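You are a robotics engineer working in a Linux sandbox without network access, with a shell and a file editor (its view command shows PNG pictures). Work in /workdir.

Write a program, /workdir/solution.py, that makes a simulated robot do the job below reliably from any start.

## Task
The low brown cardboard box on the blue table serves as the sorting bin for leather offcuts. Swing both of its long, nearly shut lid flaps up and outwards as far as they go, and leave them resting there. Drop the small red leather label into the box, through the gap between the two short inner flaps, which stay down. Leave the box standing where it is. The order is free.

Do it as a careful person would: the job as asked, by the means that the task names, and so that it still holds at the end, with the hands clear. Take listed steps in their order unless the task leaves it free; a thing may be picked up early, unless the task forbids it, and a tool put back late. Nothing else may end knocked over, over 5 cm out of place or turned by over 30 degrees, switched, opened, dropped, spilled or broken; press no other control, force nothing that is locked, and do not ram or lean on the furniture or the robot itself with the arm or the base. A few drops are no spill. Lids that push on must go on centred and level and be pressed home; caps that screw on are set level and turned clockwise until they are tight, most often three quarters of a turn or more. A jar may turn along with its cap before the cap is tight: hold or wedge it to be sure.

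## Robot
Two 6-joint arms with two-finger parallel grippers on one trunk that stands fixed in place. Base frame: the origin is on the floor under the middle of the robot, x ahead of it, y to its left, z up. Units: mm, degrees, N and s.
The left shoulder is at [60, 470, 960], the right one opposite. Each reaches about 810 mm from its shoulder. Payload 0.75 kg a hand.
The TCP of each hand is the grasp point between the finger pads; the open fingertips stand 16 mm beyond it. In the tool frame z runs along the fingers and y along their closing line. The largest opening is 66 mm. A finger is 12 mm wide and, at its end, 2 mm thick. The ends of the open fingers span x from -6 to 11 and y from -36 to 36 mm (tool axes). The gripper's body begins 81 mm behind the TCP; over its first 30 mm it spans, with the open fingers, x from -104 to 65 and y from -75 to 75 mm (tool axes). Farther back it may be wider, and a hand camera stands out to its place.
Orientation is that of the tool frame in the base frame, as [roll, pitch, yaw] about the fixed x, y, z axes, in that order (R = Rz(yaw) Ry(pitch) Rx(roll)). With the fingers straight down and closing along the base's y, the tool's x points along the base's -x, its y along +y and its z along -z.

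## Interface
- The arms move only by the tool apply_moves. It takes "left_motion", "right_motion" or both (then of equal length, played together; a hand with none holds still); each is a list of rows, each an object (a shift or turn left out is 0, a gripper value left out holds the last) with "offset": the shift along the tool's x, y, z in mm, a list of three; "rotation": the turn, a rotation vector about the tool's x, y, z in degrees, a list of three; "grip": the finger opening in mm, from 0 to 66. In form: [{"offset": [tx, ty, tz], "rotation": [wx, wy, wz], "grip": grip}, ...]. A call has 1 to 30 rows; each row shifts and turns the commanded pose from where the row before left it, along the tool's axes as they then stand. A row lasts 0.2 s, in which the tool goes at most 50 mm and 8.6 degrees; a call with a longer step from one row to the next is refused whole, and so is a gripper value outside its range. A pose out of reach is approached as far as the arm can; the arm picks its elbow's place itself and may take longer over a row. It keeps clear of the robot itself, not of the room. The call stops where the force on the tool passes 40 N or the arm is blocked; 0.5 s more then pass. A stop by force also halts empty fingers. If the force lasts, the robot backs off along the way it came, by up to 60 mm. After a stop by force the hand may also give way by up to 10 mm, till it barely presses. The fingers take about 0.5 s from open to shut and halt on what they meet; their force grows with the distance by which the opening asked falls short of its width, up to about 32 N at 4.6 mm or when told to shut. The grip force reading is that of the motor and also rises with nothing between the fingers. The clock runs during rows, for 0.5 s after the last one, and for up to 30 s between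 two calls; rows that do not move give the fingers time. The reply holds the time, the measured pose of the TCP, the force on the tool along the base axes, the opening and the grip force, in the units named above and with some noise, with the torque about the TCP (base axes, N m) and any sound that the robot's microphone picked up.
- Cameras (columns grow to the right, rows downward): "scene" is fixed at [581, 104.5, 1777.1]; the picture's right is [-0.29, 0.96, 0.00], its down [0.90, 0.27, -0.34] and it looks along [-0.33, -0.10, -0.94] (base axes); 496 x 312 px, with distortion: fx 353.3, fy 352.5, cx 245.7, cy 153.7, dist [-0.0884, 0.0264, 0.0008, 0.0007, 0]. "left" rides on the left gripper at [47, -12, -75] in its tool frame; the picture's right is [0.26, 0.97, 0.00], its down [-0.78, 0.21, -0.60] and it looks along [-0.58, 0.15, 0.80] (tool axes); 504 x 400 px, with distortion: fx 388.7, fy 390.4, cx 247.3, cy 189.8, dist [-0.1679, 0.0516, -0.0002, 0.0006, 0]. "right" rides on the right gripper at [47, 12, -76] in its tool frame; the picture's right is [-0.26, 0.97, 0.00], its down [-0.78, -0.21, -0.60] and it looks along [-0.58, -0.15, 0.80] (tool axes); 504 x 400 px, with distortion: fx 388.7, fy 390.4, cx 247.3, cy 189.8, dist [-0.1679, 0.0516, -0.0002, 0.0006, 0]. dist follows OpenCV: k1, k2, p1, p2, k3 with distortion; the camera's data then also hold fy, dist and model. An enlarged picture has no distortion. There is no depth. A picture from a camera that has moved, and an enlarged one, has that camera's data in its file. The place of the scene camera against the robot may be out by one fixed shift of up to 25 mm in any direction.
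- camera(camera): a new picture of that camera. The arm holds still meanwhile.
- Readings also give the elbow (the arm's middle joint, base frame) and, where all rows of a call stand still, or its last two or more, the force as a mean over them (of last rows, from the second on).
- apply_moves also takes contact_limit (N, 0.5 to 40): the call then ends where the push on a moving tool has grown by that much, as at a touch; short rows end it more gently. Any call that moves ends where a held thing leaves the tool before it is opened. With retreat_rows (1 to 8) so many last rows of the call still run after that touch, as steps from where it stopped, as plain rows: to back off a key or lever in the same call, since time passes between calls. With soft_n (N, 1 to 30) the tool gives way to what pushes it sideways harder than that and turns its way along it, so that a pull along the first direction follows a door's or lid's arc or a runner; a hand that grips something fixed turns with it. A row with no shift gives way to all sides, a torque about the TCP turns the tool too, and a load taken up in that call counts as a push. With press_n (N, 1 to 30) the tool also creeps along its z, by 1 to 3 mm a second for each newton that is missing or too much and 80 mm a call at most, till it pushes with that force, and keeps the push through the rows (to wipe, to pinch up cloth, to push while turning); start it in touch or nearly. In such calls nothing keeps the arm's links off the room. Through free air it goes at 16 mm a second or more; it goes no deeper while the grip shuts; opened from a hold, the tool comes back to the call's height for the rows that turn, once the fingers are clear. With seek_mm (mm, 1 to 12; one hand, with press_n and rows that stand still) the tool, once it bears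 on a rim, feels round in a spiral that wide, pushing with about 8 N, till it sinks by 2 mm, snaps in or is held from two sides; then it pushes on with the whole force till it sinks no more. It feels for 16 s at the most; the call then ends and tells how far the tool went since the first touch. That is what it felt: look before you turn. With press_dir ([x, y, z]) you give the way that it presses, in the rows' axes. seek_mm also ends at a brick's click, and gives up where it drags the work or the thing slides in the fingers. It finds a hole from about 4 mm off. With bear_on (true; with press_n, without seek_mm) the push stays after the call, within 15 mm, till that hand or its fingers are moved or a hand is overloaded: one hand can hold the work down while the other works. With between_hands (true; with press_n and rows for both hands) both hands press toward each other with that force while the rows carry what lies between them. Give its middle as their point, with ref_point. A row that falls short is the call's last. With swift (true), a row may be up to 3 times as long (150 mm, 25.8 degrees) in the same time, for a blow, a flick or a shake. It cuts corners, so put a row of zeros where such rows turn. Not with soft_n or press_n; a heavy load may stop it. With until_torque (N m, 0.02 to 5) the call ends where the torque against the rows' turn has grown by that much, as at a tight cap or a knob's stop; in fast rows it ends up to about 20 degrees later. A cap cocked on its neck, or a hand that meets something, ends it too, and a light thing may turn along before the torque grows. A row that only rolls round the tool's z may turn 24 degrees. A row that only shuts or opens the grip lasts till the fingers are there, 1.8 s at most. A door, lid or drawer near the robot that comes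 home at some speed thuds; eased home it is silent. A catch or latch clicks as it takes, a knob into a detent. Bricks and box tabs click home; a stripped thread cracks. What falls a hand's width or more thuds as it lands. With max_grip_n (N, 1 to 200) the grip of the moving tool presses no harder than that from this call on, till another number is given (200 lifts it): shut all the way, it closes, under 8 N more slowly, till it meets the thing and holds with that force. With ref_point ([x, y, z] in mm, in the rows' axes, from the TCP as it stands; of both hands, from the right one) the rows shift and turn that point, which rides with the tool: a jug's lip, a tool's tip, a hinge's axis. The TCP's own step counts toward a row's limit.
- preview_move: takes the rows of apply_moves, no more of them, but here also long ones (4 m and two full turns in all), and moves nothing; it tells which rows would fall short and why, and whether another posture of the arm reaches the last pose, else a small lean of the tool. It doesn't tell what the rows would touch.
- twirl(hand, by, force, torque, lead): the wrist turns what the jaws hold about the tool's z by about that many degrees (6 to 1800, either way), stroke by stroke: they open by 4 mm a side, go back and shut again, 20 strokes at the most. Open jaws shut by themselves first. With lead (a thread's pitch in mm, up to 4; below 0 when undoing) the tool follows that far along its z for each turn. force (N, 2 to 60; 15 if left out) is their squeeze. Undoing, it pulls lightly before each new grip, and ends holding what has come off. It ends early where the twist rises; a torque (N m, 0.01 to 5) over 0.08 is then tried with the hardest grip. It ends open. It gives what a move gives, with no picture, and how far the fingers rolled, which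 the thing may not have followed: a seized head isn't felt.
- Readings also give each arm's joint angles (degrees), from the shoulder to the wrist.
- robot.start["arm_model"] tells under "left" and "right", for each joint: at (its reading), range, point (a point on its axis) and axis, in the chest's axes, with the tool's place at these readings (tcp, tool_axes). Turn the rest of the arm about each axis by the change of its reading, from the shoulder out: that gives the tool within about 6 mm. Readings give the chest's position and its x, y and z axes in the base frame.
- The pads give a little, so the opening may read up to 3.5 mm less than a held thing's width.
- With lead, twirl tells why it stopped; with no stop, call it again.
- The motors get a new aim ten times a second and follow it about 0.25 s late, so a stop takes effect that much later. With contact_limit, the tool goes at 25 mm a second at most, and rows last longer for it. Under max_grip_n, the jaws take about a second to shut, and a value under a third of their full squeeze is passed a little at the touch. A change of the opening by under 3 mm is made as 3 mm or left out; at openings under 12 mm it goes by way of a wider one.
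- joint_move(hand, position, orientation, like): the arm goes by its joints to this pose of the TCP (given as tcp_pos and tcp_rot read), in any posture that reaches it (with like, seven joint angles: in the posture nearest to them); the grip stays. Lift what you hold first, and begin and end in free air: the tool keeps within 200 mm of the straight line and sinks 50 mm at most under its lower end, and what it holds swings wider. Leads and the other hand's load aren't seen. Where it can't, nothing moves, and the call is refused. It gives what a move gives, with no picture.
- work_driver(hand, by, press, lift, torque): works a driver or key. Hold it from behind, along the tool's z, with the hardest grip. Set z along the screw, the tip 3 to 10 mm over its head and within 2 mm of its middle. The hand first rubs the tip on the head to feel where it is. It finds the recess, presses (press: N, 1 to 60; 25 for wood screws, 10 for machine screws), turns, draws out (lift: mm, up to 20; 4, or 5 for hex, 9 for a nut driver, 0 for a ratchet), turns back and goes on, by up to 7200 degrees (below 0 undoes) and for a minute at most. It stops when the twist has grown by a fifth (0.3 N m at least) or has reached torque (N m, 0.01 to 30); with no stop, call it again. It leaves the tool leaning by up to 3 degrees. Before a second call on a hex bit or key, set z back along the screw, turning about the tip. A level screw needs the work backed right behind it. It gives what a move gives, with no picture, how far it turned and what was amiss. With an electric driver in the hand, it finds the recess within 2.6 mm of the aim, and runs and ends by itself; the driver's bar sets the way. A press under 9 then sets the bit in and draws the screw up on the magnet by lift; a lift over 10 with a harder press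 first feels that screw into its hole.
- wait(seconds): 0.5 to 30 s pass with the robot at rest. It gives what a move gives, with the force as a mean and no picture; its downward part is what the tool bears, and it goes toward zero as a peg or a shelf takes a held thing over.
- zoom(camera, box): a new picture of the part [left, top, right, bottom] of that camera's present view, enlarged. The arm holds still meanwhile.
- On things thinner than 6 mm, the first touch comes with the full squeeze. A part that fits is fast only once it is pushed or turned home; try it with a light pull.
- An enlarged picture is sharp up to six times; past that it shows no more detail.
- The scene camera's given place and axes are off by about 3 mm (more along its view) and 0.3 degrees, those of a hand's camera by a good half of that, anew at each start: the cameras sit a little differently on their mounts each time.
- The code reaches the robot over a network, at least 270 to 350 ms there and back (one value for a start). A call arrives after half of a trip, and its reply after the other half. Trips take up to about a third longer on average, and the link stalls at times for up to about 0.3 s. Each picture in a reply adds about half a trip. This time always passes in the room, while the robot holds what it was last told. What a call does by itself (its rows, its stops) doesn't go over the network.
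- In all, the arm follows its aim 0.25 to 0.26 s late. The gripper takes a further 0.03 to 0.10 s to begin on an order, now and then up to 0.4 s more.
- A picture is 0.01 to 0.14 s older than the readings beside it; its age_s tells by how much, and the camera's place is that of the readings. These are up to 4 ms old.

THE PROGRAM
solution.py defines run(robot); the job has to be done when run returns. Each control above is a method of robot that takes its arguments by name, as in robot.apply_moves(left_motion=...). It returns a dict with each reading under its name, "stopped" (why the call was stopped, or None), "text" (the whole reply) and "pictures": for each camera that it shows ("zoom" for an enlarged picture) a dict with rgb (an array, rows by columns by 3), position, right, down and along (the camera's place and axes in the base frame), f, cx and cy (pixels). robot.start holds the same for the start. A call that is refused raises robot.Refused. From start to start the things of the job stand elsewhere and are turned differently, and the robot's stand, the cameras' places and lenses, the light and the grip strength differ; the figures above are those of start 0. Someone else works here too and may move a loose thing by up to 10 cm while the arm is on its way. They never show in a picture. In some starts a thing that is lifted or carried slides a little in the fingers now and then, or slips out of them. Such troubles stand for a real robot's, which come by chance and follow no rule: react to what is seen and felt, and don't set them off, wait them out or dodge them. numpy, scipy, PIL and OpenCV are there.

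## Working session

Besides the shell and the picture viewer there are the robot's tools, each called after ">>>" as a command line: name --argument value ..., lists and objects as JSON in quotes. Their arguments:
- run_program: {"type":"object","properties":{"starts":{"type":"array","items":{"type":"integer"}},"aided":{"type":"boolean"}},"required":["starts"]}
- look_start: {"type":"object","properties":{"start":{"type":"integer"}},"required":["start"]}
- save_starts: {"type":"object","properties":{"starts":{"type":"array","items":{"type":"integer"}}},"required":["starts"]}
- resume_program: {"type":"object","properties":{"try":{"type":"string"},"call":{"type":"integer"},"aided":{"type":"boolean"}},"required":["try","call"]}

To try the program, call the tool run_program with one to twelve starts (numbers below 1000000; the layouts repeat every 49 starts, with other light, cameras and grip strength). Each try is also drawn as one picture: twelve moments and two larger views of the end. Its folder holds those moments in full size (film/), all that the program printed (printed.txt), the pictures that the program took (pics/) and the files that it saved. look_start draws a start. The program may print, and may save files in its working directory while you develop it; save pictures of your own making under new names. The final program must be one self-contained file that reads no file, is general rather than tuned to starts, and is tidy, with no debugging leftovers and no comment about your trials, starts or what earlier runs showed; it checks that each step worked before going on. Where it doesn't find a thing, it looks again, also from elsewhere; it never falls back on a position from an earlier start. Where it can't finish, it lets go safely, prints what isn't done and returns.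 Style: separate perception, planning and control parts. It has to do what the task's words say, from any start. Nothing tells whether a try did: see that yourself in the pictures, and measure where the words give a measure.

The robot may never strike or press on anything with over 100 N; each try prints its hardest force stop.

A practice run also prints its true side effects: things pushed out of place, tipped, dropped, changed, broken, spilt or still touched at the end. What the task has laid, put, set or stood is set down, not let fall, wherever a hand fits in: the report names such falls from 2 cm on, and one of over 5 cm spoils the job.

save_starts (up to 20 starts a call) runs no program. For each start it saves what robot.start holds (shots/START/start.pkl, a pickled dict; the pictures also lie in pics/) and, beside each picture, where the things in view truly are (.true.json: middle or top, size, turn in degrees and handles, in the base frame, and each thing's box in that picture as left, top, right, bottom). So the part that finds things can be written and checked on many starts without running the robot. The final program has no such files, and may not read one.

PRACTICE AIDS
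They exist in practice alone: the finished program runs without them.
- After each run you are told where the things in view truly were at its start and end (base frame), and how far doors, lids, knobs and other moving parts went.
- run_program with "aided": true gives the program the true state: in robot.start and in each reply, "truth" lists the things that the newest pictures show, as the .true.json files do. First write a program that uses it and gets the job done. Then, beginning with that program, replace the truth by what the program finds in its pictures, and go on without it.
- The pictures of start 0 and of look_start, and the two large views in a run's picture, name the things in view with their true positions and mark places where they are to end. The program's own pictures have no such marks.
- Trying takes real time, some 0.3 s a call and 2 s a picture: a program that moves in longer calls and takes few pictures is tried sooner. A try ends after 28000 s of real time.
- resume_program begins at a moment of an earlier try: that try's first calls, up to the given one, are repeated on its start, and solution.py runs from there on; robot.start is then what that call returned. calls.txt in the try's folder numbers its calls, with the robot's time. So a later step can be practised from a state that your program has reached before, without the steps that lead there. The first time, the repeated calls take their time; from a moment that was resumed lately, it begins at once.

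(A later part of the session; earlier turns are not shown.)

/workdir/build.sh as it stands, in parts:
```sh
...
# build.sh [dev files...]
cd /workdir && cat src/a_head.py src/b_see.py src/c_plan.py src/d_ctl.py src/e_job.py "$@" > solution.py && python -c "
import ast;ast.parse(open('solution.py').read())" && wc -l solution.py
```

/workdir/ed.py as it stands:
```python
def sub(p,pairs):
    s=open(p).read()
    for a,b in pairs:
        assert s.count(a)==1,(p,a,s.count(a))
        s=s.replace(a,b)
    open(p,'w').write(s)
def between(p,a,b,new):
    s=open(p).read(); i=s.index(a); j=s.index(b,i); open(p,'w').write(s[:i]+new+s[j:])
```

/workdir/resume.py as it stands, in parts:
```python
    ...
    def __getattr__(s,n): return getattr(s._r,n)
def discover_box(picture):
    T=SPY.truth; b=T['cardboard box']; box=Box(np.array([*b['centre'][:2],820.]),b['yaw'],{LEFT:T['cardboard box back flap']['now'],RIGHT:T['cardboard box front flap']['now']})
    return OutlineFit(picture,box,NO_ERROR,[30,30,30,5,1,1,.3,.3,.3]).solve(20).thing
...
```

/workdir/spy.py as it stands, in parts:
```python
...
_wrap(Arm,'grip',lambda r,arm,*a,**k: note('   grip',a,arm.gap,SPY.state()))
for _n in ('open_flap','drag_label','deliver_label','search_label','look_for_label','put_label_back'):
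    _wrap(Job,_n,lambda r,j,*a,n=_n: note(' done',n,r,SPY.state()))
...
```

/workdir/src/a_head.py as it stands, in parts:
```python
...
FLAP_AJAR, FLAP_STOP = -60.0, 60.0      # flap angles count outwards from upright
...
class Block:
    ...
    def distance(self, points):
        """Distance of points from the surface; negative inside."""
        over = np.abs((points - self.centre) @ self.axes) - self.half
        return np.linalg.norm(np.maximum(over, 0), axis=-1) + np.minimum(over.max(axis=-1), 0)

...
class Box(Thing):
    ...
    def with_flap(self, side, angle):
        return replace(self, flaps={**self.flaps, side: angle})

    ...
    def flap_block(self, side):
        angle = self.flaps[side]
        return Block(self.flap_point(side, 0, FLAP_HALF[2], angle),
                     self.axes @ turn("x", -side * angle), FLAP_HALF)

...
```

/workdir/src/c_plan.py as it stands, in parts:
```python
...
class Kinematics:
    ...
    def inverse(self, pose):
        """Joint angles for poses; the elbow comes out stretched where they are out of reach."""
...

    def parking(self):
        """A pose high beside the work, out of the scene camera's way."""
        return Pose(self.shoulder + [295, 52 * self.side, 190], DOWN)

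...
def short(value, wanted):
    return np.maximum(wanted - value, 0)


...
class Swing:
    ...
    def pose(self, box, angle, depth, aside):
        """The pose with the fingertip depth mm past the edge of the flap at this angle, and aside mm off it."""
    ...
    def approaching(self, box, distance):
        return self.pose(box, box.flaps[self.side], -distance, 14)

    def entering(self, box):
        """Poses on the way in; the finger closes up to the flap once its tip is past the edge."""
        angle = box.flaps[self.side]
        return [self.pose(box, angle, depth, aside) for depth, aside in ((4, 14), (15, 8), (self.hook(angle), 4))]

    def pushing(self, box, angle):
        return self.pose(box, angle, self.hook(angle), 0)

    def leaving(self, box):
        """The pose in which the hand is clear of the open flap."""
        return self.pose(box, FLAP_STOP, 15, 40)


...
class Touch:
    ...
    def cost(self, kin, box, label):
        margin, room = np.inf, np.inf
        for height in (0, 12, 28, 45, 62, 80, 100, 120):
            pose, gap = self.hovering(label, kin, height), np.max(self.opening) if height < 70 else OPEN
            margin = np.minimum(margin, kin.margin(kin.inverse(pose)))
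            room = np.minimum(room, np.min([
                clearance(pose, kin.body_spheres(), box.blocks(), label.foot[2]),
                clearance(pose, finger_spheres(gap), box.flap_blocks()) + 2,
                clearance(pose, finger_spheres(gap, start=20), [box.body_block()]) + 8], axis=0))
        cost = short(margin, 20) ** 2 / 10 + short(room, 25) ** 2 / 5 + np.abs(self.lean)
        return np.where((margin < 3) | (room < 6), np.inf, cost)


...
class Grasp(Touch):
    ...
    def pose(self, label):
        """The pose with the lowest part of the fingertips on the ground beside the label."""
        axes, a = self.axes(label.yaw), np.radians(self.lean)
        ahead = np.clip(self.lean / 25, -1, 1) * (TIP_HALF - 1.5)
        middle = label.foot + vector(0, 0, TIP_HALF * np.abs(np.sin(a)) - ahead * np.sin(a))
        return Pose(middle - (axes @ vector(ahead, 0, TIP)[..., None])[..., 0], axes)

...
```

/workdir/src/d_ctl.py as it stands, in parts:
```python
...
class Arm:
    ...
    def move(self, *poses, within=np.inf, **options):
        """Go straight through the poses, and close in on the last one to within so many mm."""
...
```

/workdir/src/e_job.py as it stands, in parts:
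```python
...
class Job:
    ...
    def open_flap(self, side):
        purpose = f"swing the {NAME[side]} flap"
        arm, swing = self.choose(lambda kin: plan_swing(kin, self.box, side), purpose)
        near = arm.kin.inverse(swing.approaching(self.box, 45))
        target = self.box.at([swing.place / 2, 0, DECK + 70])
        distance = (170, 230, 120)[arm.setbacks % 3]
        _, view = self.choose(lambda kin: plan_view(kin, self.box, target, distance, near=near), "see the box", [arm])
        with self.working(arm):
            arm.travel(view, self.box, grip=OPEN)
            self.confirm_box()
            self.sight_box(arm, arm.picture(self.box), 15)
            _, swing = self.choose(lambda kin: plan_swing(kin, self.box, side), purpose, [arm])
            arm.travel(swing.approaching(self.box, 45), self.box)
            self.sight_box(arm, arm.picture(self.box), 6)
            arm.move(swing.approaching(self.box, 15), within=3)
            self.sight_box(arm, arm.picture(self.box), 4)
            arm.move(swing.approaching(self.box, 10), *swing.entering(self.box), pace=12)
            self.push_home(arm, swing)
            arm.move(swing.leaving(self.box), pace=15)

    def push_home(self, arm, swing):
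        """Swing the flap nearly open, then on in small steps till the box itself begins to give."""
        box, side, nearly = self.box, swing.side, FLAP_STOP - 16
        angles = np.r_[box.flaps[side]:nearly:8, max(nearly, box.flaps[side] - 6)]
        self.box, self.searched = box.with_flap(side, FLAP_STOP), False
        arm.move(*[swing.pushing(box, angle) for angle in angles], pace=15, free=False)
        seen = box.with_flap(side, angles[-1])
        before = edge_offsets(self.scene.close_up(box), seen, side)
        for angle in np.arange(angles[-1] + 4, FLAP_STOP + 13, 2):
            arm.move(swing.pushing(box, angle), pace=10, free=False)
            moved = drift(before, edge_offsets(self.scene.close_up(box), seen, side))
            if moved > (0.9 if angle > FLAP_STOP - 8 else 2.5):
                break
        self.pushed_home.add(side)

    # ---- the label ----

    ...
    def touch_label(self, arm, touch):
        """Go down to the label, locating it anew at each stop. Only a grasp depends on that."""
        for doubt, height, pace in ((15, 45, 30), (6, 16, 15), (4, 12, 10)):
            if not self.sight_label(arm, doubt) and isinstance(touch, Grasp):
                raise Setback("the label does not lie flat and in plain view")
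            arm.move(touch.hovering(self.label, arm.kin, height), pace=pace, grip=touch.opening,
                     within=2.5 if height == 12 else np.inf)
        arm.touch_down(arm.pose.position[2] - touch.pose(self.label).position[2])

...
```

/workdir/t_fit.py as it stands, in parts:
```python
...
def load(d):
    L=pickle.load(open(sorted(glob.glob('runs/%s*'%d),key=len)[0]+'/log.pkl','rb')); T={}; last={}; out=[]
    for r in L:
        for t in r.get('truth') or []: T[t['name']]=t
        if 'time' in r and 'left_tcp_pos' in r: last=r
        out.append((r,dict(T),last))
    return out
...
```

```bash
cd /workdir && python rep.py 025 | sed 's/the label does not lie flat and in plain view/notflat/'
```

```text
== 025_start53 
   [7] [-5 -174 1] -164 t0 s14 flap G90/20 inj 
   [67] [125 -186 1] -119 t0 s4 G180/-10 inj 
   [96] [33 -30 139] -102 t23 s1 flap 
   [124] [-30 -190 1] -68 t0 s175 G0/0 ![129]the label is not where it was  ?F ?T D90/51 ?T 
   [163] [-30 -255 1] -69 t0 s26 G0/-40 ?T 
   [194] [-38 21 95] -87 t0 s11 G0/0 ?T 
   [226] [-65 24 95] 92 t0 s5 ?T 
   [257] [3 0 7] -91 t0 sFalse 
   end:  box [471 -163 866] -7.0 t0 L 60.0 R 60.0 lab [474 -163 827] -98.0 t0
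== 025_start67 
   [7] [6 -187 1] 72 t0 s14 flap G180/-10 inj 
   [59] [190 -261 1] 38 t0 s2 G0/10 inj 
   [88] [40 -168 1] -59 t0 s2 G180/25 slip 
   [111] [67 -238 1] -59 t0 s2 G0/0 ?T 
   [142] [-107 38 95] -89 t0 s4 slip 
   [170] [-115 14 95] -89 t0 s3 flap G0/0 ![207]notflat  
   [209] [-83 -63 95] -88 t0 s5 G0/0 slip 
   [235] [-54 -34 95] 94 t0 s5 G0/0 ?T 
   [267] [-27 13 113] -91 t12 sFalse 
   end:  box [488 -115 866] -4.0 t0 L 60.0 R 60.0 lab [462 -100 933] -95.0 t12
== 025_start68 
   [7] [-23 -191 1] -98 t0 s16 flap G0/-10 inj 
   [68] [16 -292 1] 144 t180 s2 G0/0 inj 
   [99] [30 -243 1] -97 t0 s2 G180/0 ?T 
   [133] [41 85 7] 82 t0 sFalse flap 
   end:  box [461 44 866] 6.0 t0 L 60.0 R 60.0 lab [493 134 827] 88.0 t0
== 025_start76 
   [7] [-64 -296 1] -64 t0 s17 flap 
   [43] [-58 -301 1] -63 t0 s6 flap 
   [73] [-63 -298 1] -64 t0 s5 G0/-20 slip 
   [100] [-61 -270 1] -77 t0 s4 G0/-30 ?T 
   [131] [-84 -42 95] -87 t0 s5 lG0/20 ![152]the fingers did not close on the label's edges  lD315/30 ?T 
   [184] [-36 -48 95] -87 t0 s2 lG0/30 ![203]the fingers did not close on the label's edges  lD315/30 ?T lG0/30 ![255]the fingers did not close on the label's edges  D30/44 ![262]the label is not where it was  lD315/30 ?T lG0/30 ![307]the fingers did not close on the label's edges  D30/44 ?F 
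   [331] [3 -35 7] -88 t180 sFalse ?T 
   end:  box [549 69 866] 10.0 t0 L 60.0 R 60.0 lab [558 35 827] -78.0 t180
```

```bash
cd /workdir && tail -22 runs/025_start67/trace.txt | cut -c1-210; ls runs/025_start67/pics | tail -6; echo; awk '/^\[131\]/,/^\[184\]/' runs/025_start76/trace.txt | grep -v " move " | cut -c1-230
```

```text
[241]      fit [ 428.  -149.7  914.3   90.7] d [ 1.7 -3.8 -0.2 -0.1] err [ 1.2 -1.8  2. ] 131 1.00
[242]     move {'pace': 15, 'grip': np.float64(54.0), 'within': inf} miss [-0.9 -0.2 -2.7] F [1.6, 0.7, 5.4]
[243]      fit [ 428.3 -150.9  914.2   90.6] d [ 0.3 -1.2 -0.  -0.1] err [ 0.8 -1.8  2. ] 100 1.00
[244]     move {'pace': 10, 'grip': np.float64(54.0), 'within': 2.5} miss [ 1.2 -1.6 -1.4] F [3.1, 3.8, 7.2]
[251]    touch from 10.6 [(940.8, 7.2), (939.4, 7.9), (936.7, 6.5), (933.3, 6.1), (931.4, 6.3), (930.4, 13.2), (930.4, 18.2), (930.5, 1.9)]
[253]    grip (0,) 35.5 || box [ 488. -115.  866.] -4.0 t0 L 60.0 R 60.0 lab [ 430. -146.  916.] 90.0 t0
[253]  plan reach the gap right [-25.4  15.9 120.4]
[254]     move {'pace': 18} miss [ 1.3  0.6 -0. ] F [-0.7, 0.1, -9.1]
[258]      fit [ 489.2 -118.5  815.2   -4.1   57.    59.7] d [1.6 0.4 0.  0. ] err [ 0. -0.  0.] 247 0.98
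[259]      fit [ 490.5 -119.1  820.5   -4.    56.8   59.5] d [ 2.9 -0.2  5.3  0.1] err [-0.  -1.8  0.4] 19 0.95
[260]     move {'within': 5, 'pace': 15} miss [-0.6 -1.2 -0.4] F [4.1, 2.0, 6.4]
[261]      fit [ 491.3 -119.1  819.3   -3.9   56.8   59.5] d [ 3.7 -0.3  4.1  0.1] err [ 0.6 -1.5  1.1] 14 0.70
[262]    grip (np.float64(48.0),) 48.3 || box [ 488. -115.  866.] -4.0 t0 L 60.0 R 60.0 lab [ 462. -100.  933.] -95.0 t12
[263]     move {'pace': 20} miss [-0.6 -0.6 -1.3] F [-22.5, -18.2, -10.6]
[264]      fit [ 490.5 -120.6  820.6   -4.    56.8   59.5] d [ 2.9 -1.7  5.4  0. ] err [ 0.1 -1.8  0.3] 30 0.94
[264]  done look_for_label True || box [ 488. -115.  866.] -4.0 t0 L 60.0 R 60.0 lab [ 462. -100.  933.] -95.0 t12
[265]  done deliver_label None || box [ 488. -115.  866.] -4.0 t0 L 60.0 R 60.0 lab [ 462. -100.  933.] -95.0 t12
[266]      fit [ 492.1 -120.2  820.6   -4.1   57.    59.7] d [ 1.6  0.4  0.1 -0. ] err [ 0. -0.  0.] 257 1.00
[267]      fit [ 493.2 -120.   820.7   -4.    56.5   59.6] d [1.  0.1 0.1 0.1] err [-0.  0.  0.] 228 0.99
[267]    label None
[267] SURVEY [ 493.2 -120.   820.7   -4.    56.5   59.6] None shift [17.2 -1.1  0.1] || box [ 488. -115.  866.] -4.0 t0 L 60.0 R 60.0 lab [ 462. -100.  933.] -95.0 t12
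[267]   TRUE moved [-27.  13. 113.] yaw -91.0 tilt 12 seen False
296_right.json
296_right.png
298_scene.json
298_scene.png
299_zoom.json
299_zoom.png

[131]      fit [552.2  63.9 814.2  10.   60.2  58.6] d [ 1.2 -0.3  0.1  0.1] err [0. 0. 0.] 225 1.00
[131]    label [475.8   8.9 908.2 -76.1]
[131] SURVEY [552.2  63.9 814.2  10.   60.2  58.6] [475.8   8.9 908.2 -76.1] shift [14.9  3.9 -5.1] || box [549.  70. 866.] 10.0 t0 L 60.0 R 60.0 lab [474.  14. 915.] -77.0 t0
[131]   TRUE moved [-84. -42.  95.] yaw -87.0 tilt 0 seen 5.0
[131]  plan carry the label to the gap left Grasp[ 0 20]
[131]  plan get at the label left Grasp[ 0 20]
[133]      fit [551.   64.  814.2  10.   60.2  58.6] d [-1.2  0.1  0.1 -0. ] err [-0. -0. -0.] 242 0.94
[134]    label [477.8  13.4 908.2 -75.6]
[135]      fit [476.5  10.6 911.7 -75.4] d [-1.3 -2.8  3.5  0.2] err [-4.5 -0.3 -2.3] 131 1.00
[137]      fit [474.1  12.5 910.6 -75.3] d [-2.4  2.  -1.2  0.1] err [-3.8  0.1 -2.3] 100 1.00
[139]      fit [473.2  13.1 910.5 -75.2] d [-0.9  0.5 -0.1  0. ] err [-3.5  0.3 -2.3] 77 1.00
[148]    touch from 11.6 [(939.2, 2.6), (937.7, -6.5), (938.5, -3.7), (939.0, -2.8), (938.3, 3.6), (934.0, 3.3), (933.7, 0.1), (940.0, -6.0)]
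[149]    grip (0,) 0.2 || box [549.  70. 866.] 10.0 t0 L 60.0 R 60.0 lab [474.  14. 915.] -77.0 t0
[150]    grip (np.float64(54.0),) 53.6 || box [549.  70. 866.] 10.0 t0 L 60.0 R 60.0 lab [474.  14. 915.] -77.0 t0
[152]   !! deliver_label the fingers did not close on the label's edges || box [549.  70. 866.] 10.0 t0 L 60.0 R 60.0 lab [474.  14. 915.] -77.0 t0
[153]      fit [551.   64.  814.2   9.9  60.3  58.6] d [-1.2  0.2 -0.  -0.1] err [ 0.  0. -0.] 277 1.00
[154]      fit [552.2  63.8 814.3  10.   60.4  58.5] d [ 1.2 -0.2  0.1  0.1] err [0. 0. 0.] 225 1.00
[154]    label [475.8   9.2 908.3 -75.7]
[154] SURVEY [552.2  63.8 814.3  10.   60.4  58.5] [475.8   9.2 908.3 -75.7] shift [14.9  3.9 -5.1] || box [549.  70. 866.] 10.0 t0 L 60.0 R 60.0 lab [474.  14. 915.] -77.0 t0
[154]   TRUE same [-84. -42.  95.] yaw -87.0 tilt 0 seen 5.0
[154]  plan drag the label left Drag[315.   30.   90.   95.3  16.8   0. ]
[154]  plan get at the label left Drag[315.   30.   90.   95.3  16.8   0. ]
[157]      fit [551.   63.9 814.3  10.   60.4  58.5] d [-1.2  0.1  0.  -0. ] err [ 0. -0. -0.] 258 1.00
[158]    label [475.5   2.6 908.3 -76.2]
[159]      fit [475.9   8.4 913.5 -76.5] d [ 0.4  5.8  5.2 -0.3] err [-2.9 -0.1 -2.3] 100 1.00
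[161]      fit [473.9  11.2 913.  -76.4] d [-2.   2.8 -0.4  0.1] err [-2.5  0.1 -2.3] 88 0.92
[163]      fit [473.   12.1 912.6 -76.4] d [-0.9  0.9 -0.5  0. ] err [-1.8  0.5 -2.3] 68 0.97
[176]    touch from 15.6 [(943.0, 6.1), (939.3, 5.1), (936.3, 5.3), (933.3, 5.8), (930.9, 5.7), (929.8, 8.7), (929.4, 13.5), (929.6, 2.9)]
[179]    grip (66.0,) 65.5 || box [549.  69. 866.] 10.0 t0 L 60.0 R 60.0 lab [522.  16. 915.] -77.0 t0
[180]      fit [548.   67.8 817.8  10.   60.4  59.3] d [-4.2  4.   3.5  0. ] err [-2.1 -0.  -3.1] 105 0.99
[180]    label [521.9  13.7 911.8 -77.5]
[180]  done look_for_label True || box [549.  69. 866.] 10.0 t0 L 60.0 R 60.0 lab [522.  16. 915.] -77.0 t0
[182]  done drag_label None || box [549.  69. 866.] 10.0 t0 L 60.0 R 60.0 lab [522.  16. 915.] -77.0 t0
[183]      fit [547.   68.1 817.6  10.   60.4  59.1] d [-1.   0.3 -0.2 -0.1] err [0. 0. 0.] 271 1.00
[184]      fit [548.2  67.6 817.8  10.   60.3  58.5] d [ 1.3 -0.5  0.1  0.1] err [ 0. -0.  0.] 218 0.99
```

```bash
cd /workdir && awk '/^\[139\]/,/^\[149\]/' runs/025_start76/trace.txt | cut -c1-200; grep -E "touch from|grip \(|done drag" runs/025_start76/trace.txt | sed 's/|| box.*lab/lab/' | cut -c1-200 | tail -n +9;  python - <<'EOF'
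from PIL import Image
import pickle,numpy as np
M=Image.new('RGB',(1000,400))
M.paste(Image.open('runs/025_start67/pics/296_right.png'),(0,0)); M.paste(Image.open('runs/025_start67/pics/299_zoom.png'),(504,0)); M.save('tmp/a.png')
L=pickle.load(open('runs/025_start76/log.pkl','rb'))
np.set_printoptions(precision=2,suppress=True,linewidth=200)
for i in range(138,150):
    r=L[i]
    if 'left_tcp_pos' in r:
        rows=r['call'][1].get('left_motion'); print(i,len(rows),np.sum([q.get('offset',[0,0,0]) for q in rows],axis=0),np.array(r['left_tcp_pos']),np.array(r['left_joint angles']),r['left_ft_force'])
EOF
```

```text
[139]      fit [473.2  13.1 910.5 -75.2] d [-0.9  0.5 -0.1  0. ] err [-3.5  0.3 -2.3] 77 1.00
[144]     move {'pace': 10, 'grip': np.float64(54.0), 'within': 2.5} miss [ 2.1 -1.9 -0.4] F [9.9, -9.0, -2.8]
[148]    touch from 11.6 [(939.2, 2.6), (937.7, -6.5), (938.5, -3.7), (939.0, -2.8), (938.3, 3.6), (934.0, 3.3), (933.7, 0.1), (940.0, -6.0)]
[149]    grip (0,) 0.2 || box [549.  70. 866.] 10.0 t0 L 60.0 R 60.0 lab [474.  14. 915.] -77.0 t0
[176]    touch from 15.6 [(943.0, 6.1), (939.3, 5.1), (936.3, 5.3), (933.3, 5.8), (930.9, 5.7), (929.8, 8.7), (929.4, 13.5), (929.6, 2.9)]
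[179]    grip (66.0,) 65.5 lab [522.  16. 915.] -77.0 t0
[182]  done drag_label None lab [522.  16. 915.] -77.0 t0
[199]    touch from 11.3 [(942.2, 5.6), (934.0, -3.8), (937.1, 1.8), (938.0, -0.7), (937.5, 1.6), (938.5, -5.7), (945.3, -2.6)]
[200]    grip (0,) 0.0 lab [522.  16. 915.] -77.0 t0
[201]    grip (np.float64(54.0),) 53.6 lab [522.  16. 915.] -77.0 t0
[227]    touch from 15.5 [(945.4, 3.8), (939.1, 6.3), (936.5, 5.2), (931.5, 4.2), (929.7, 7.0), (929.4, 10.1), (929.0, 12.7), (931.6, -0.5)]
[230]    grip (66.0,) 65.9 lab [524.  14. 915.] -77.0 t0
[232]  done drag_label None lab [524.  14. 915.] -77.0 t0
[251]    touch from 13.4 [(936.9, -3.6), (939.0, -7.3), (940.6, 3.4), (937.8, 2.3), (930.9, 2.4), (927.3, 4.0), (927.5, 2.7), (931.3, -5.4)]
[252]    grip (0,) 0.0 lab [524.  14. 916.] -77.0 t0
[253]    grip (np.float64(54.0),) 54.0 lab [524.  14. 916.] -77.0 t0
[283]    touch from 11.0 [(936.9, 2.7), (935.0, 0.7), (934.7, 3.5), (933.6, 4.6), (931.5, 5.6), (929.4, 10.0), (928.7, 13.9), (932.2, -3.9)]
[286]    grip (66.0,) 65.9 lab [526.  13. 915.] -77.0 t0
[288]  done drag_label None lab [526.  13. 915.] -77.0 t0
[303]    touch from 11.5 [(943.3, -4.9), (935.7, 4.9), (937.2, -7.0), (937.9, 1.3), (938.1, 2.3), (942.6, -5.2)]
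[304]    grip (0,) 0.0 lab [526.  13. 915.] -77.0 t0
[305]    grip (np.float64(54.0),) 54.0 lab [526.  13. 915.] -77.0 t0
[324]    touch from 12.4 [(940.0, -1.7), (935.8, 5.3), (934.2, 6.1), (930.6, 6.1), (928.9, 8.2), (928.9, 8.7), (928.8, 1.2)]
[327]    grip (66.0,) 65.9 lab [558.  35. 827.] -78.0 t180
[329]  done drag_label None lab [558.  35. 827.] -78.0 t180
138 2 [-14.09   2.98  24.7 ] [474.7  14.2 947.7] [ 45.5  47.8   0.   38.2   6.8  78.3 -28.4] [-18.9, 20.3, -3.7]
140 1 [ 1.25 -3.47  7.08] [473.7  11.4 941.8] [ 45.8  48.    0.   38.9   6.9  77.2 -27.9] [-12.7, 12.8, -2.0]
141 1 [ -2.45   7.8  -20.59] [476.3  15.  939.2] [ 45.3  48.    0.   39.4   6.9  77.  -28.4] [20.1, -20.3, 2.6]
142 1 [-2.94 -4.14 -2.4 ] [474.7  13.5 937.7] [ 45.6  48.    0.   39.6   6.7  76.8 -28.1] [-2.4, 2.2, -6.5]
143 1 [-0.05 -0.11  0.02] [474.6  13.5 938.5] [ 45.6  48.    0.   39.6   6.7  76.8 -28.1] [9.5, -9.5, -3.7]
144 1 [-0.01 -0.03  0.  ] [474.6  13.5 939. ] [ 45.6  47.9   0.   39.6   6.7  76.8 -28.1] [9.9, -9.0, -2.8]
145 1 [ 0.7  -0.48  2.87] [474.5  12.9 938.3] [ 45.7  47.9   0.   39.8   6.7  76.5 -28.1] [22.2, -21.3, 3.6]
146 1 [ 0.71 -0.45  2.86] [473.2  13.2 934. ] [ 45.8  47.8   0.   40.7   6.7  76.  -28.3] [25.4, -23.4, 3.3]
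147 1 [ 0.7  -0.45  2.86] [473.5  12.7 933.7] [ 45.8  47.8   0.   40.9   6.7  75.6 -28.4] [13.0, -14.3, 0.1]
148 1 [-2.    0.86  2.23] [475.  11. 940.] [ 45.8  47.8   0.   39.8   6.8  76.  -28.4] [-10.7, 11.1, -6.0]
149 3 [0. 0. 0.] [475.    9.3 943.4] [ 45.9  47.8   0.   39.3   6.8  76.1 -28.2] [11.0, -12.0, 5.0]
```

View /workdir/tmp/a.png

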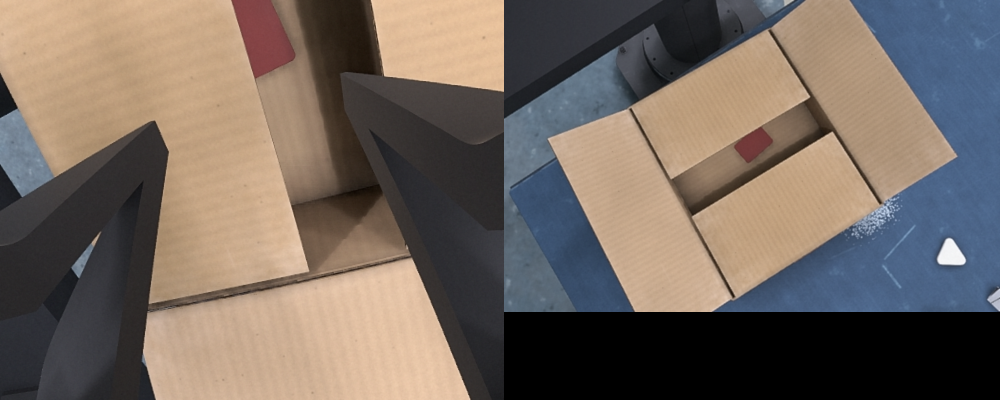

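```bash
cd /workdir && cat > t_elbow.py <<'EOF'
import glob,pickle,numpy as np,re,sys
R=[]
for d in sorted(sum([glob.glob('runs/%s*'%a) for a in sys.argv[1:]],[])):
    try: L=pickle.load(open(d+'/log.pkl','rb')); T=open(d+'/trace.txt').read().split('\n')
    except Exception: continue
    for i,l in enumerate(T):
        if 'touch from' in l:
            n=int(l[1:l.index(']')]); r=L[n]; a='left' if 'left_motion' in r['call'][1] else 'right'
            z=np.array(eval(l[l.index('[('):]))[:,0]; nx=L[n+1][a+'_tcp_pos'][2] if a+'_tcp_pos' in L[n+1] else 0
            g=re.search(r'grip \(0,\) (\S+)',T[i+1])
            q=r[a+'_joint angles']
            R.append((q[3],d[5:],a[0],q[1],q[5],z[-1]-z[-2],(nx-z[-1]) if g else 0,g and float(g[1])))
R.sort(key=lambda r:r[0])
for r in R[:22]: print('q3 %.0f'%r[0],*r[1:3],'q2 %.0f q5 %.0f off %.1f then %.1f'%r[3:7],r[7])
A=np.array([(r[0],r[5]+r[6]) for r in R])
for lo,hi in ((0,45),(45,55),(55,65),(65,80),(80,180)):
    k=(A[:,0]>=lo)&(A[:,0]<hi)
    if k.any(): print(lo,hi,k.sum(),np.percentile(A[k,1],[50,90,100]).round(1))
EOF
python t_elbow.py 015 016 017 018 019 020 021 022 025
```

```text
q3 35 025_start76 l q2 51 q5 70 off 4.5 then 4.7 0.0
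q3 40 025_start76 l q2 49 q5 68 off 6.8 then 1.2 0.0
q3 40 025_start76 l q2 48 q5 76 off 6.3 then 3.4 0.2
q3 40 025_start76 l q2 50 q5 67 off 3.8 then 1.1 0.0
q3 42 022_start155 r q2 56 q5 85 off 0.4 then -0.1 53.4
q3 43 020_start8 l q2 46 q5 80 off 0.0 then 2.9 53.3
q3 46 018_start9 r q2 54 q5 82 off 0.1 then -0.3 35.4
q3 47 025_start67 r q2 54 q5 72 off -0.1 then 0.0 35.5
q3 47 020_start27 l q2 44 q5 79 off 0.1 then 0.4 35.1
q3 48 021_start103 r q2 55 q5 52 off 0.0 then 0.0 None
q3 48 020_start8 l q2 43 q5 87 off 0.6 then 0.2 35.3
q3 50 018_start9 r q2 53 q5 64 off -0.2 then 0.0 None
q3 51 020_start8 l q2 42 q5 88 off 0.2 then 0.0 35.3
q3 52 020_start8 l q2 41 q5 88 off 1.3 then 0.7 35.3
q3 52 025_start76 l q2 44 q5 54 off 3.5 then 0.0 None
q3 53 022_start168 r q2 50 q5 78 off 0.1 then 0.1 35.4
q3 53 020_start27 l q2 42 q5 74 off 1.5 then 0.0 None
q3 53 021_start103 r q2 50 q5 75 off 0.3 then -0.1 35.4
q3 54 018_start20 r q2 51 q5 83 off 0.0 then 0.1 53.4
q3 54 025_start76 l q2 43 q5 53 off 2.6 then 0.0 None
q3 56 018_start9 r q2 50 q5 59 off 0.8 then 0.0 None
q3 56 025_start76 r q2 50 q5 83 off 0.1 then 0.6 35.3
0 45 6 [6.4 9.4 9.7]
45 55 14 [0.2 2.4 3.5]
55 65 13 [0.1 0.8 0.8]
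65 80 29 [0.1 0.3 0.7]
80 180 72 [0.1 0.3 0.6]
```

```bash
cd /workdir && python - <<'EOF'
import pickle,numpy as np
L=pickle.load(open('runs/025_start76/log.pkl','rb'))
np.set_printoptions(precision=1,suppress=True,linewidth=200)
for a,ks in (('left',(175,176,177,226,227,228,282,283,284)),('right',(323,324,325))):
  for i in ks:
    r=L[i]; rows=r['call'][1].get(a+'_motion'); print(i,len(rows),np.array(r[a+'_tcp_pos']),np.array(r[a+'_joint angles']),r[a+'_ft_force'])
EOF
```

```text
175 1 [470.6  15.2 929.4] [ 49.3  35.2   0.   68.1  -5.9  47.1 -80.7] [6.9, -6.4, 13.5]
176 1 [470.9  14.8 929.6] [ 49.2  35.1   0.   68.1  -5.5  46.8 -81. ] [-1.2, 0.3, 2.9]
177 20 [567.   30.7 928.5] [ 40.7  51.    0.   39.3   0.7  59.5 -92.3] [-23.9, 20.5, -4.2]
226 1 [517.6  16.5 929. ] [ 45.8  42.6   0.   54.7  -4.5  52.8 -84.7] [7.8, -8.3, 12.7]
227 1 [517.7  15.6 931.6] [ 45.8  42.7   0.   54.3  -4.2  53.  -84.7] [-7.8, 8.2, -0.5]
228 13 [567.3  22.  929.3] [ 41.8  52.9   0.   35.5  -1.5  60.9 -90.1] [-17.2, 15.1, -2.2]
282 1 [520.4  14.2 928.7] [ 45.9  43.7   0.   52.9  -4.6  53.6 -84.4] [11.9, -11.5, 13.9]
283 1 [521.1  13.2 932.2] [ 45.9  43.7   0.   52.3  -4.7  53.9 -84.4] [-15.8, 17.5, -3.9]
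284 13 [568.2  20.  932. ] [ 42.   54.1   0.   32.9  -1.9  62.6 -89.7] [-24.4, 21.6, -4.1]
323 1 [528.   -2.6 928.9] [ 48.6  41.1   0.   62.2 -19.8  38.3  29.4] [6.4, 8.7, 8.7]
324 1 [528.1  -2.3 928.8] [ 48.6  41.1   0.   62.2 -19.8  38.2  29.4] [-5.1, -5.3, 1.2]
325 14 [572.    7.4 926.9] [ 45.9  51.4   0.   43.5 -14.6  45.3  22.2] [-23.8, -23.9, -3.2]
```

```bash
cd /workdir && python - <<'EOF'
from ed import *
sub('src/c_plan.py',[('''        cost = short(margin, 20) ** 2 / 10 + short(room, 25) ** 2 / 5 + np.abs(self.lean)
''','''        unsteady = short(kin.bend(self.pose(label)), 40)
        cost = short(margin, 20) ** 2 / 10 + short(room, 25) ** 2 / 5 + np.abs(self.lean) + 3 * unsteady
'''),
('''    def parking(self):
''','''    def bend(self, pose):
        """Degrees by which the elbow is bent; a nearly straight arm is too unsteady for fine work."""
        return self.inverse(pose)[..., 2] - self.crook

    def parking(self):
''')])
sub('src/e_job.py',[('''            self.push_home(arm, swing)
            arm.move(swing.leaving(self.box), pace=15)

''','''            if self.label is not None and self.box.flap_block(side).distance(self.label.foot) < 6:
                self.tip_label_off(arm, swing)
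            else:
                self.push_home(arm, swing)

    def tip_label_off(self, arm, swing):
        """Raise the flap only till the label on it slides off; opened fully, the flap would overhang the label."""
        start, steep = self.box.flaps[swing.side], FLAP_AJAR + 20
        self.box, self.label, self.searched = self.box.with_flap(swing.side, max(start, steep)), None, False
        arm.move(*[swing.pushing(self.box, angle) for angle in np.r_[start:steep:8, steep]], pace=15, free=False)
        arm.move(*swing.entering(self.box)[::-1], swing.approaching(self.box, 45), pace=12)

'''),
('''        self.pushed_home.add(side)
''','''        self.pushed_home.add(side)
        arm.move(swing.leaving(self.box), pace=15)
''')])
sub('resume.py',[('def discover_box(picture):','def discover_box(picture,*a,**k):')])
EOF
sed -i "s/for _n in ('open_flap',/for _n in ('open_flap','tip_label_off',/" spy.py; ./build.sh spy.py inject.py resume.py; sed -n 94,99p runs/025_start53/calls.txt | cut -c1-120;  sed -n 129,134p runs/025_start76/calls.txt | cut -c1-120
```

```text
1571 solution.py
94 170.2 s apply_moves
95 170.6 s camera
96 171.2 s zoom
97 183.0 s apply_moves
98 183.4 s camera
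99 184.0 s camera
129 212.2 s apply_moves
130 212.6 s camera
131 213.4 s zoom
132 222.3 s apply_moves
133 222.7 s camera
134 223.4 s camera
```

>>> resume_program --try "025_start53" --call 96 --aided true

```text
start 53: the program ran to its end; ended at 300 s after 82 calls; force stops 0; side effects: none; picture: runs/026_start53/film.png
truly, at the start (base frame, mm): cardboard box front flap middle [461.0, -231.0, 947.0], turned to -60.3 degrees (shut -90.0, open 60.0); cardboard box back flap middle [477.0, -93.0, 947.0], turned to -60.3 degrees (shut -90.0, open 60.0); red leather label middle [443.0, -334.0, 821.0], turned -171.0 degrees; cardboard box middle [469.0, -162.0, 866.0], turned -7.0 degrees; cardboard box left flap middle [379.0, -151.0, 912.0], turned to -90.0 degrees (shut -90.0, open 60.0); cardboard box right flap middle [559.0, -173.0, 912.0], turned to -90.0 degrees (shut -90.0, open 60.0); eraser middle [640.0, 355.0, 826.0], turned -55.0 degrees; red pattern weight middle [626.0, 696.0, 847.0], turned -90.0 degrees
truly, at the end (base frame, mm): cardboard box front flap middle [447.0, -336.0, 947.0], turned to 60.0 degrees (shut -90.0, open 60.0); cardboard box back flap middle [489.0, 10.0, 947.0], turned to 60.0 degrees (shut -90.0, open 60.0); red leather label middle [469.0, -137.0, 827.0], turned 83.0 degrees; cardboard box middle [468.0, -163.0, 866.0], turned -7.0 degrees; cardboard box left flap middle [378.0, -152.0, 913.0], turned to -90.0 degrees (shut -90.0, open 60.0)
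truly, parts that move: cardboard box front flap turns from -90 (shut) to 60 (open) degrees: -60.3 at the start, -67.1 to 60 on the way, 60 at the end; cardboard box back flap turns from -90 (shut) to 60 (open) degrees: -60.3 at the start, -60.3 to 60 on the way, 60 at the end; cardboard box left flap turns from -90 (shut) to 60 (open) degrees: -90 at the start, -90 to -90 on the way, -90 at the end; cardboard box right flap turns from -90 (shut) to 60 (open) degrees: -90 at the start, -90 to -90 on the way, -90 at the end; silver binder clip arm turns from 0 (shut) to 30 (open) degrees: -0 at the start, -0 to -0 on the way, -0 at the end; shavings box slides from 0 (shut) to 40 (open) mm: 0 at the start, 0 to 0 on the way, 0 at the end; sharpener crank turns from 0 (shut) to 360 (open) degrees: 0 at the start, 0 to 0 on the way, 0 at the end
Both flaps are open and the label is in the box.
```

>>> resume_program --try "025_start76" --call 131 --aided true

```text
start 76: the program ran to its end; ended at 322 s after 64 calls; force stops 0; side effects: none; picture: runs/027_start76/film.png
truly, at the start (base frame, mm): cardboard box front flap middle [563.0, 1.0, 947.0], turned to -60.3 degrees (shut -90.0, open 60.0); cardboard box back flap middle [539.0, 137.0, 947.0], turned to -60.3 degrees (shut -90.0, open 60.0); red leather label middle [539.0, -234.0, 821.0], turned -54.0 degrees; cardboard box middle [551.0, 69.0, 866.0], turned 10.0 degrees; cardboard box left flap middle [461.0, 53.0, 912.0], turned to -90.0 degrees (shut -90.0, open 60.0); cardboard box right flap middle [641.0, 85.0, 912.0], turned to -90.0 degrees (shut -90.0, open 60.0)
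truly, at the end (base frame, mm): cardboard box front flap middle [578.0, -103.0, 947.0], turned to 60.0 degrees (shut -90.0, open 60.0); cardboard box back flap middle [517.0, 240.0, 947.0], turned to 60.0 degrees (shut -90.0, open 60.0); red leather label middle [549.0, 70.0, 827.0], turned -180.0 degrees; cardboard box middle [548.0, 69.0, 866.0], turned 10.0 degrees
truly, parts that move: cardboard box front flap turns from -90 (shut) to 60 (open) degrees: -60.3 at the start, -60.7 to 60 on the way, 60 at the end; cardboard box back flap turns from -90 (shut) to 60 (open) degrees: -60.3 at the start, -60.3 to 60 on the way, 60 at the end; cardboard box left flap turns from -90 (shut) to 60 (open) degrees: -90 at the start, -90 to -90 on the way, -90 at the end; cardboard box right flap turns from -90 (shut) to 60 (open) degrees: -90 at the start, -90 to -90 on the way, -90 at the end; shavings box slides from 0 (shut) to 40 (open) mm: 0 at the start, 0 to 0 on the way, 0 at the end; sharpener crank turns from 0 (shut) to 360 (open) degrees: 0 at the start, 0 to 0 on the way, 0 at the end; silver binder clip arm turns from 0 (shut) to 30 (open) degrees: -0 at the start, -0 to -0 on the way, -0 at the end; black binder clip arm turns from 0 (shut) to 30 (open) degrees: -0 at the start, -0 to -0 on the way, -0 at the end
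Setback: the fingers did not close on the label's edges.
Both flaps are open and the label is in the box.
```

```bash
cd /workdir && python rep.py 026 027 | sed 's/the label does not lie flat and in plain view/notflat/'; grep -h -A3 "done tip" runs/026*/trace.txt | cut -c1-200
```

```text
== 026_start53 
   [5] [33 -30 139] -102 t23 s12 flap 
   [18] [166 -207 1] 11 t180 s5 G0/0 ?T 
   [48] [-2 26 7] 90 t180 sFalse flap 
   end:  box [468 -163 866] -7.0 t0 L 60.0 R 60.0 lab [469 -137 827] 83.0 t180
== 027_start76 
   [5] [-84 -42 95] -87 t0 s16 lG0/25 lG0/20 ![27]the fingers did not close on the label's edges  lG0/25 ?T 
   [60] [1 1 7] -190 t0 sFalse 
   end:  box [548 69 866] 10.0 t0 L 60.0 R 60.0 lab [549 70 827] -180.0 t0
[15]  done tip_label_off None || box [ 469. -161.  866.] -7.0 t0 L 60.0 R -40.9 lab [ 609. -387.  821.] 4.0 t180
[16]  done open_flap None || box [ 469. -161.  866.] -7.0 t0 L 60.0 R -40.9 lab [ 609. -387.  821.] 4.0 t180
[17]      fit [ 471.  -163.2  822.5   -7.    60.4  -40.6] d [-1.1 -0.2 -0.2  0. ] err [ 0.  0. -0.] 249 0.92
[18]      fit [ 471.8 -163.   822.5   -6.9   60.1  -41. ] d [ 0.8  0.3 -0.1  0. ] err [0. 0. 0.] 246 0.95
```

```bash
cd /workdir && python t_elbow.py 027; awk '/^\[1[0-9]\]/||/^\[2[0-5]\]/' runs/027_start76/trace.txt | cut -c1-190 | tail -12; python - <<'EOF'
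import pickle,numpy as np
L=pickle.load(open('runs/027_start76/log.pkl','rb'))
np.set_printoptions(precision=1,suppress=True,linewidth=200)
for i in range(14,26):
    r=L[i]
    if 'left_tcp_pos' in r and 'left_motion' in r['call'][1]:
        rows=r['call'][1].get('left_motion'); print(i,len(rows),np.sum([q.get('offset',[0,0,0]) for q in rows],axis=0),np.array(r['left_tcp_pos']),np.array(r['left_joint angles']),r['left_ft_force'])
EOF
```

```text
q3 43 027_start76 l q2 47 q5 74 off -1.0 then 3.9 0.2
q3 53 027_start76 l q2 42 q5 65 off 0.6 then 0.3 35.3
0 45 1 [2.9 2.9 2.9]
45 55 1 [0.9 0.9 0.9]
[10]      fit [536.1  60.4 818.6  10.   60.1  59.1] d [-1.2  0.1  0.1 -0. ] err [-0. -0. -0.] 242 0.96
[11]    label [475.3  28.3 912.5 -74. ]
[12]      fit [480.5  11.4 910.6 -73.3] d [  5.2 -16.9  -1.9   0.6] err [-4.2 -0.6  0.1] 100 1.00
[13]     move {'pace': 30, 'grip': np.float64(54.0), 'within': inf} miss [-2.5 -1.4 -1.1] F [-20.3, 19.6, -6.4]
[14]      fit [475.2  13.3 910.9 -72.9] d [-5.3  1.9  0.3  0.4] err [-3.7 -0.2  0.1] 100 1.00
[15]     move {'pace': 15, 'grip': np.float64(54.0), 'within': inf} miss [ 0.2 -1.7 -0. ] F [-15.2, 16.3, -2.1]
[16]      fit [473.4  13.5 910.7 -73. ] d [-1.8  0.2 -0.2 -0.1] err [-3.2  0.1  0.1] 89 1.00
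[19]     move {'pace': 10, 'grip': np.float64(54.0), 'within': 2.5} miss [-0.9 -0.5 -0.5] F [25.1, -26.2, 3.7]
[23]    touch from 11.5 [(933.2, 2.3), (936.4, -6.2), (939.1, 3.7), (936.5, 2.4), (934.1, -0.6), (934.6, 2.7), (933.6, 3.1)]
[24]    grip (0,) 0.2 || box [549.  70. 866.] 10.0 t0 L 60.0 R 60.0 lab [474.  14. 915.] -77.0 t0
[25]    grip (np.float64(54.0),) 53.6 || box [549.  70. 866.] 10.0 t0 L 60.0 R 60.0 lab [474.  14. 915.] -77.0 t0
15 2 [-12.9   0.9  22.5] [473.4  16.6 942.5] [ 45.5  47.7   0.   39.1   6.7  78.2 -28.3] [-15.2, 16.3, -2.1]
17 1 [ -6.2  -1.5 -16.9] [473.3  15.2 933.2] [ 45.6  47.7   0.   41.1   6.8  76.1 -28.3] [26.0, -25.0, 2.3]
18 1 [ 0.5 -1.1 -3.8] [471.2  15.9 936.4] [ 45.6  47.5   0.   40.7   6.9  77.  -28.4] [2.2, -2.0, -6.2]
19 1 [-1.2  1.2 -1.7] [471.8  15.3 939.1] [ 45.6  47.    0.   41.3   6.9  76.2 -28.5] [25.1, -26.2, 3.7]
20 1 [0.9 0.6 2.5] [471.6  15.5 936.5] [ 45.6  46.9   0.   42.    7.   75.7 -28.6] [23.7, -26.8, 2.4]
21 1 [ 0.9 -0.   2.9] [471.7  15.6 934.1] [ 45.6  46.7   0.   42.7   7.   75.1 -28.6] [14.3, -15.5, -0.6]
22 1 [ 0.9 -0.   2.9] [472.2  15.1 934.6] [ 45.6  46.7   0.   42.8   7.   74.8 -28.7] [21.7, -22.5, 2.7]
23 1 [ 0.3 -0.9  2.7] [472.7  15.  933.6] [ 45.6  46.6   0.   43.    7.   74.4 -28.7] [19.1, -18.6, 3.1]
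24 3 [0. 0. 0.] [472.6  14.6 937.5] [ 45.5  46.6   0.   42.5   7.3  74.9 -28.7] [16.6, -16.5, 3.2]
25 3 [0. 0. 0.] [472.6  14.6 937.6] [ 45.5  46.5   0.   42.6   7.3  74.9 -28.7] [13.0, -14.1, 2.5]
```

```bash
cd /workdir && ls && cat build.sh && awk 'length>120' src/*.py | head; wc -l src/*.py; grep -n "bend" src/*.py
```

```text
build.sh
dev.py
ed.py
inject.py
inject2.py
inject3.py
inject4.py
mont.py
old
pics
pics.py
reach.py
rep.py
resume.py
runs
shots
solution.py
spy.py
src
start0
t_boxmove.py
t_close.py
t_col.py
t_col2.py
t_dims.py
t_drift.py
t_elbow.py
t_fit.py
t_flapmove.py
t_goal.py
t_lab.py
t_lag.py
t_lag2.py
t_lag3.py
t_map.py
t_plan.py
t_red.py
t_red2.py
t_red3.py
t_scene.py
t_slip.py
t_sw.py
t_table.py
t_touch.py
t_transit.py
t_x.py
tab.py
tmp
x1.py
x2.py
x3.py
x4.py
x5.py
x6.py
xlib.py
#!/bin/bash
# build.sh [dev files...]
cd /workdir && cat src/a_head.py src/b_see.py src/c_plan.py src/d_ctl.py src/e_job.py "$@" > solution.py && python -c "
import ast;ast.parse(open('solution.py').read())" && wc -l solution.py
  199 src/a_head.py
  410 src/b_see.py
  338 src/c_plan.py
  177 src/d_ctl.py
  338 src/e_job.py
 1462 total
src/c_plan.py:36:        bend = np.arccos(np.clip(cosine, -1, 1))
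src/c_plan.py:37:        lead = np.arctan2(self.fore * np.sin(bend), self.upper + self.fore * np.cos(bend))
src/c_plan.py:39:        q2, q3 = np.degrees(np.arctan2(np.hypot(x, y), z) - lead) - self.crook, np.degrees(bend) + self.crook
src/c_plan.py:49:    def bend(self, pose):
src/c_plan.py:226:        unsteady = short(kin.bend(self.pose(label)), 40)
```

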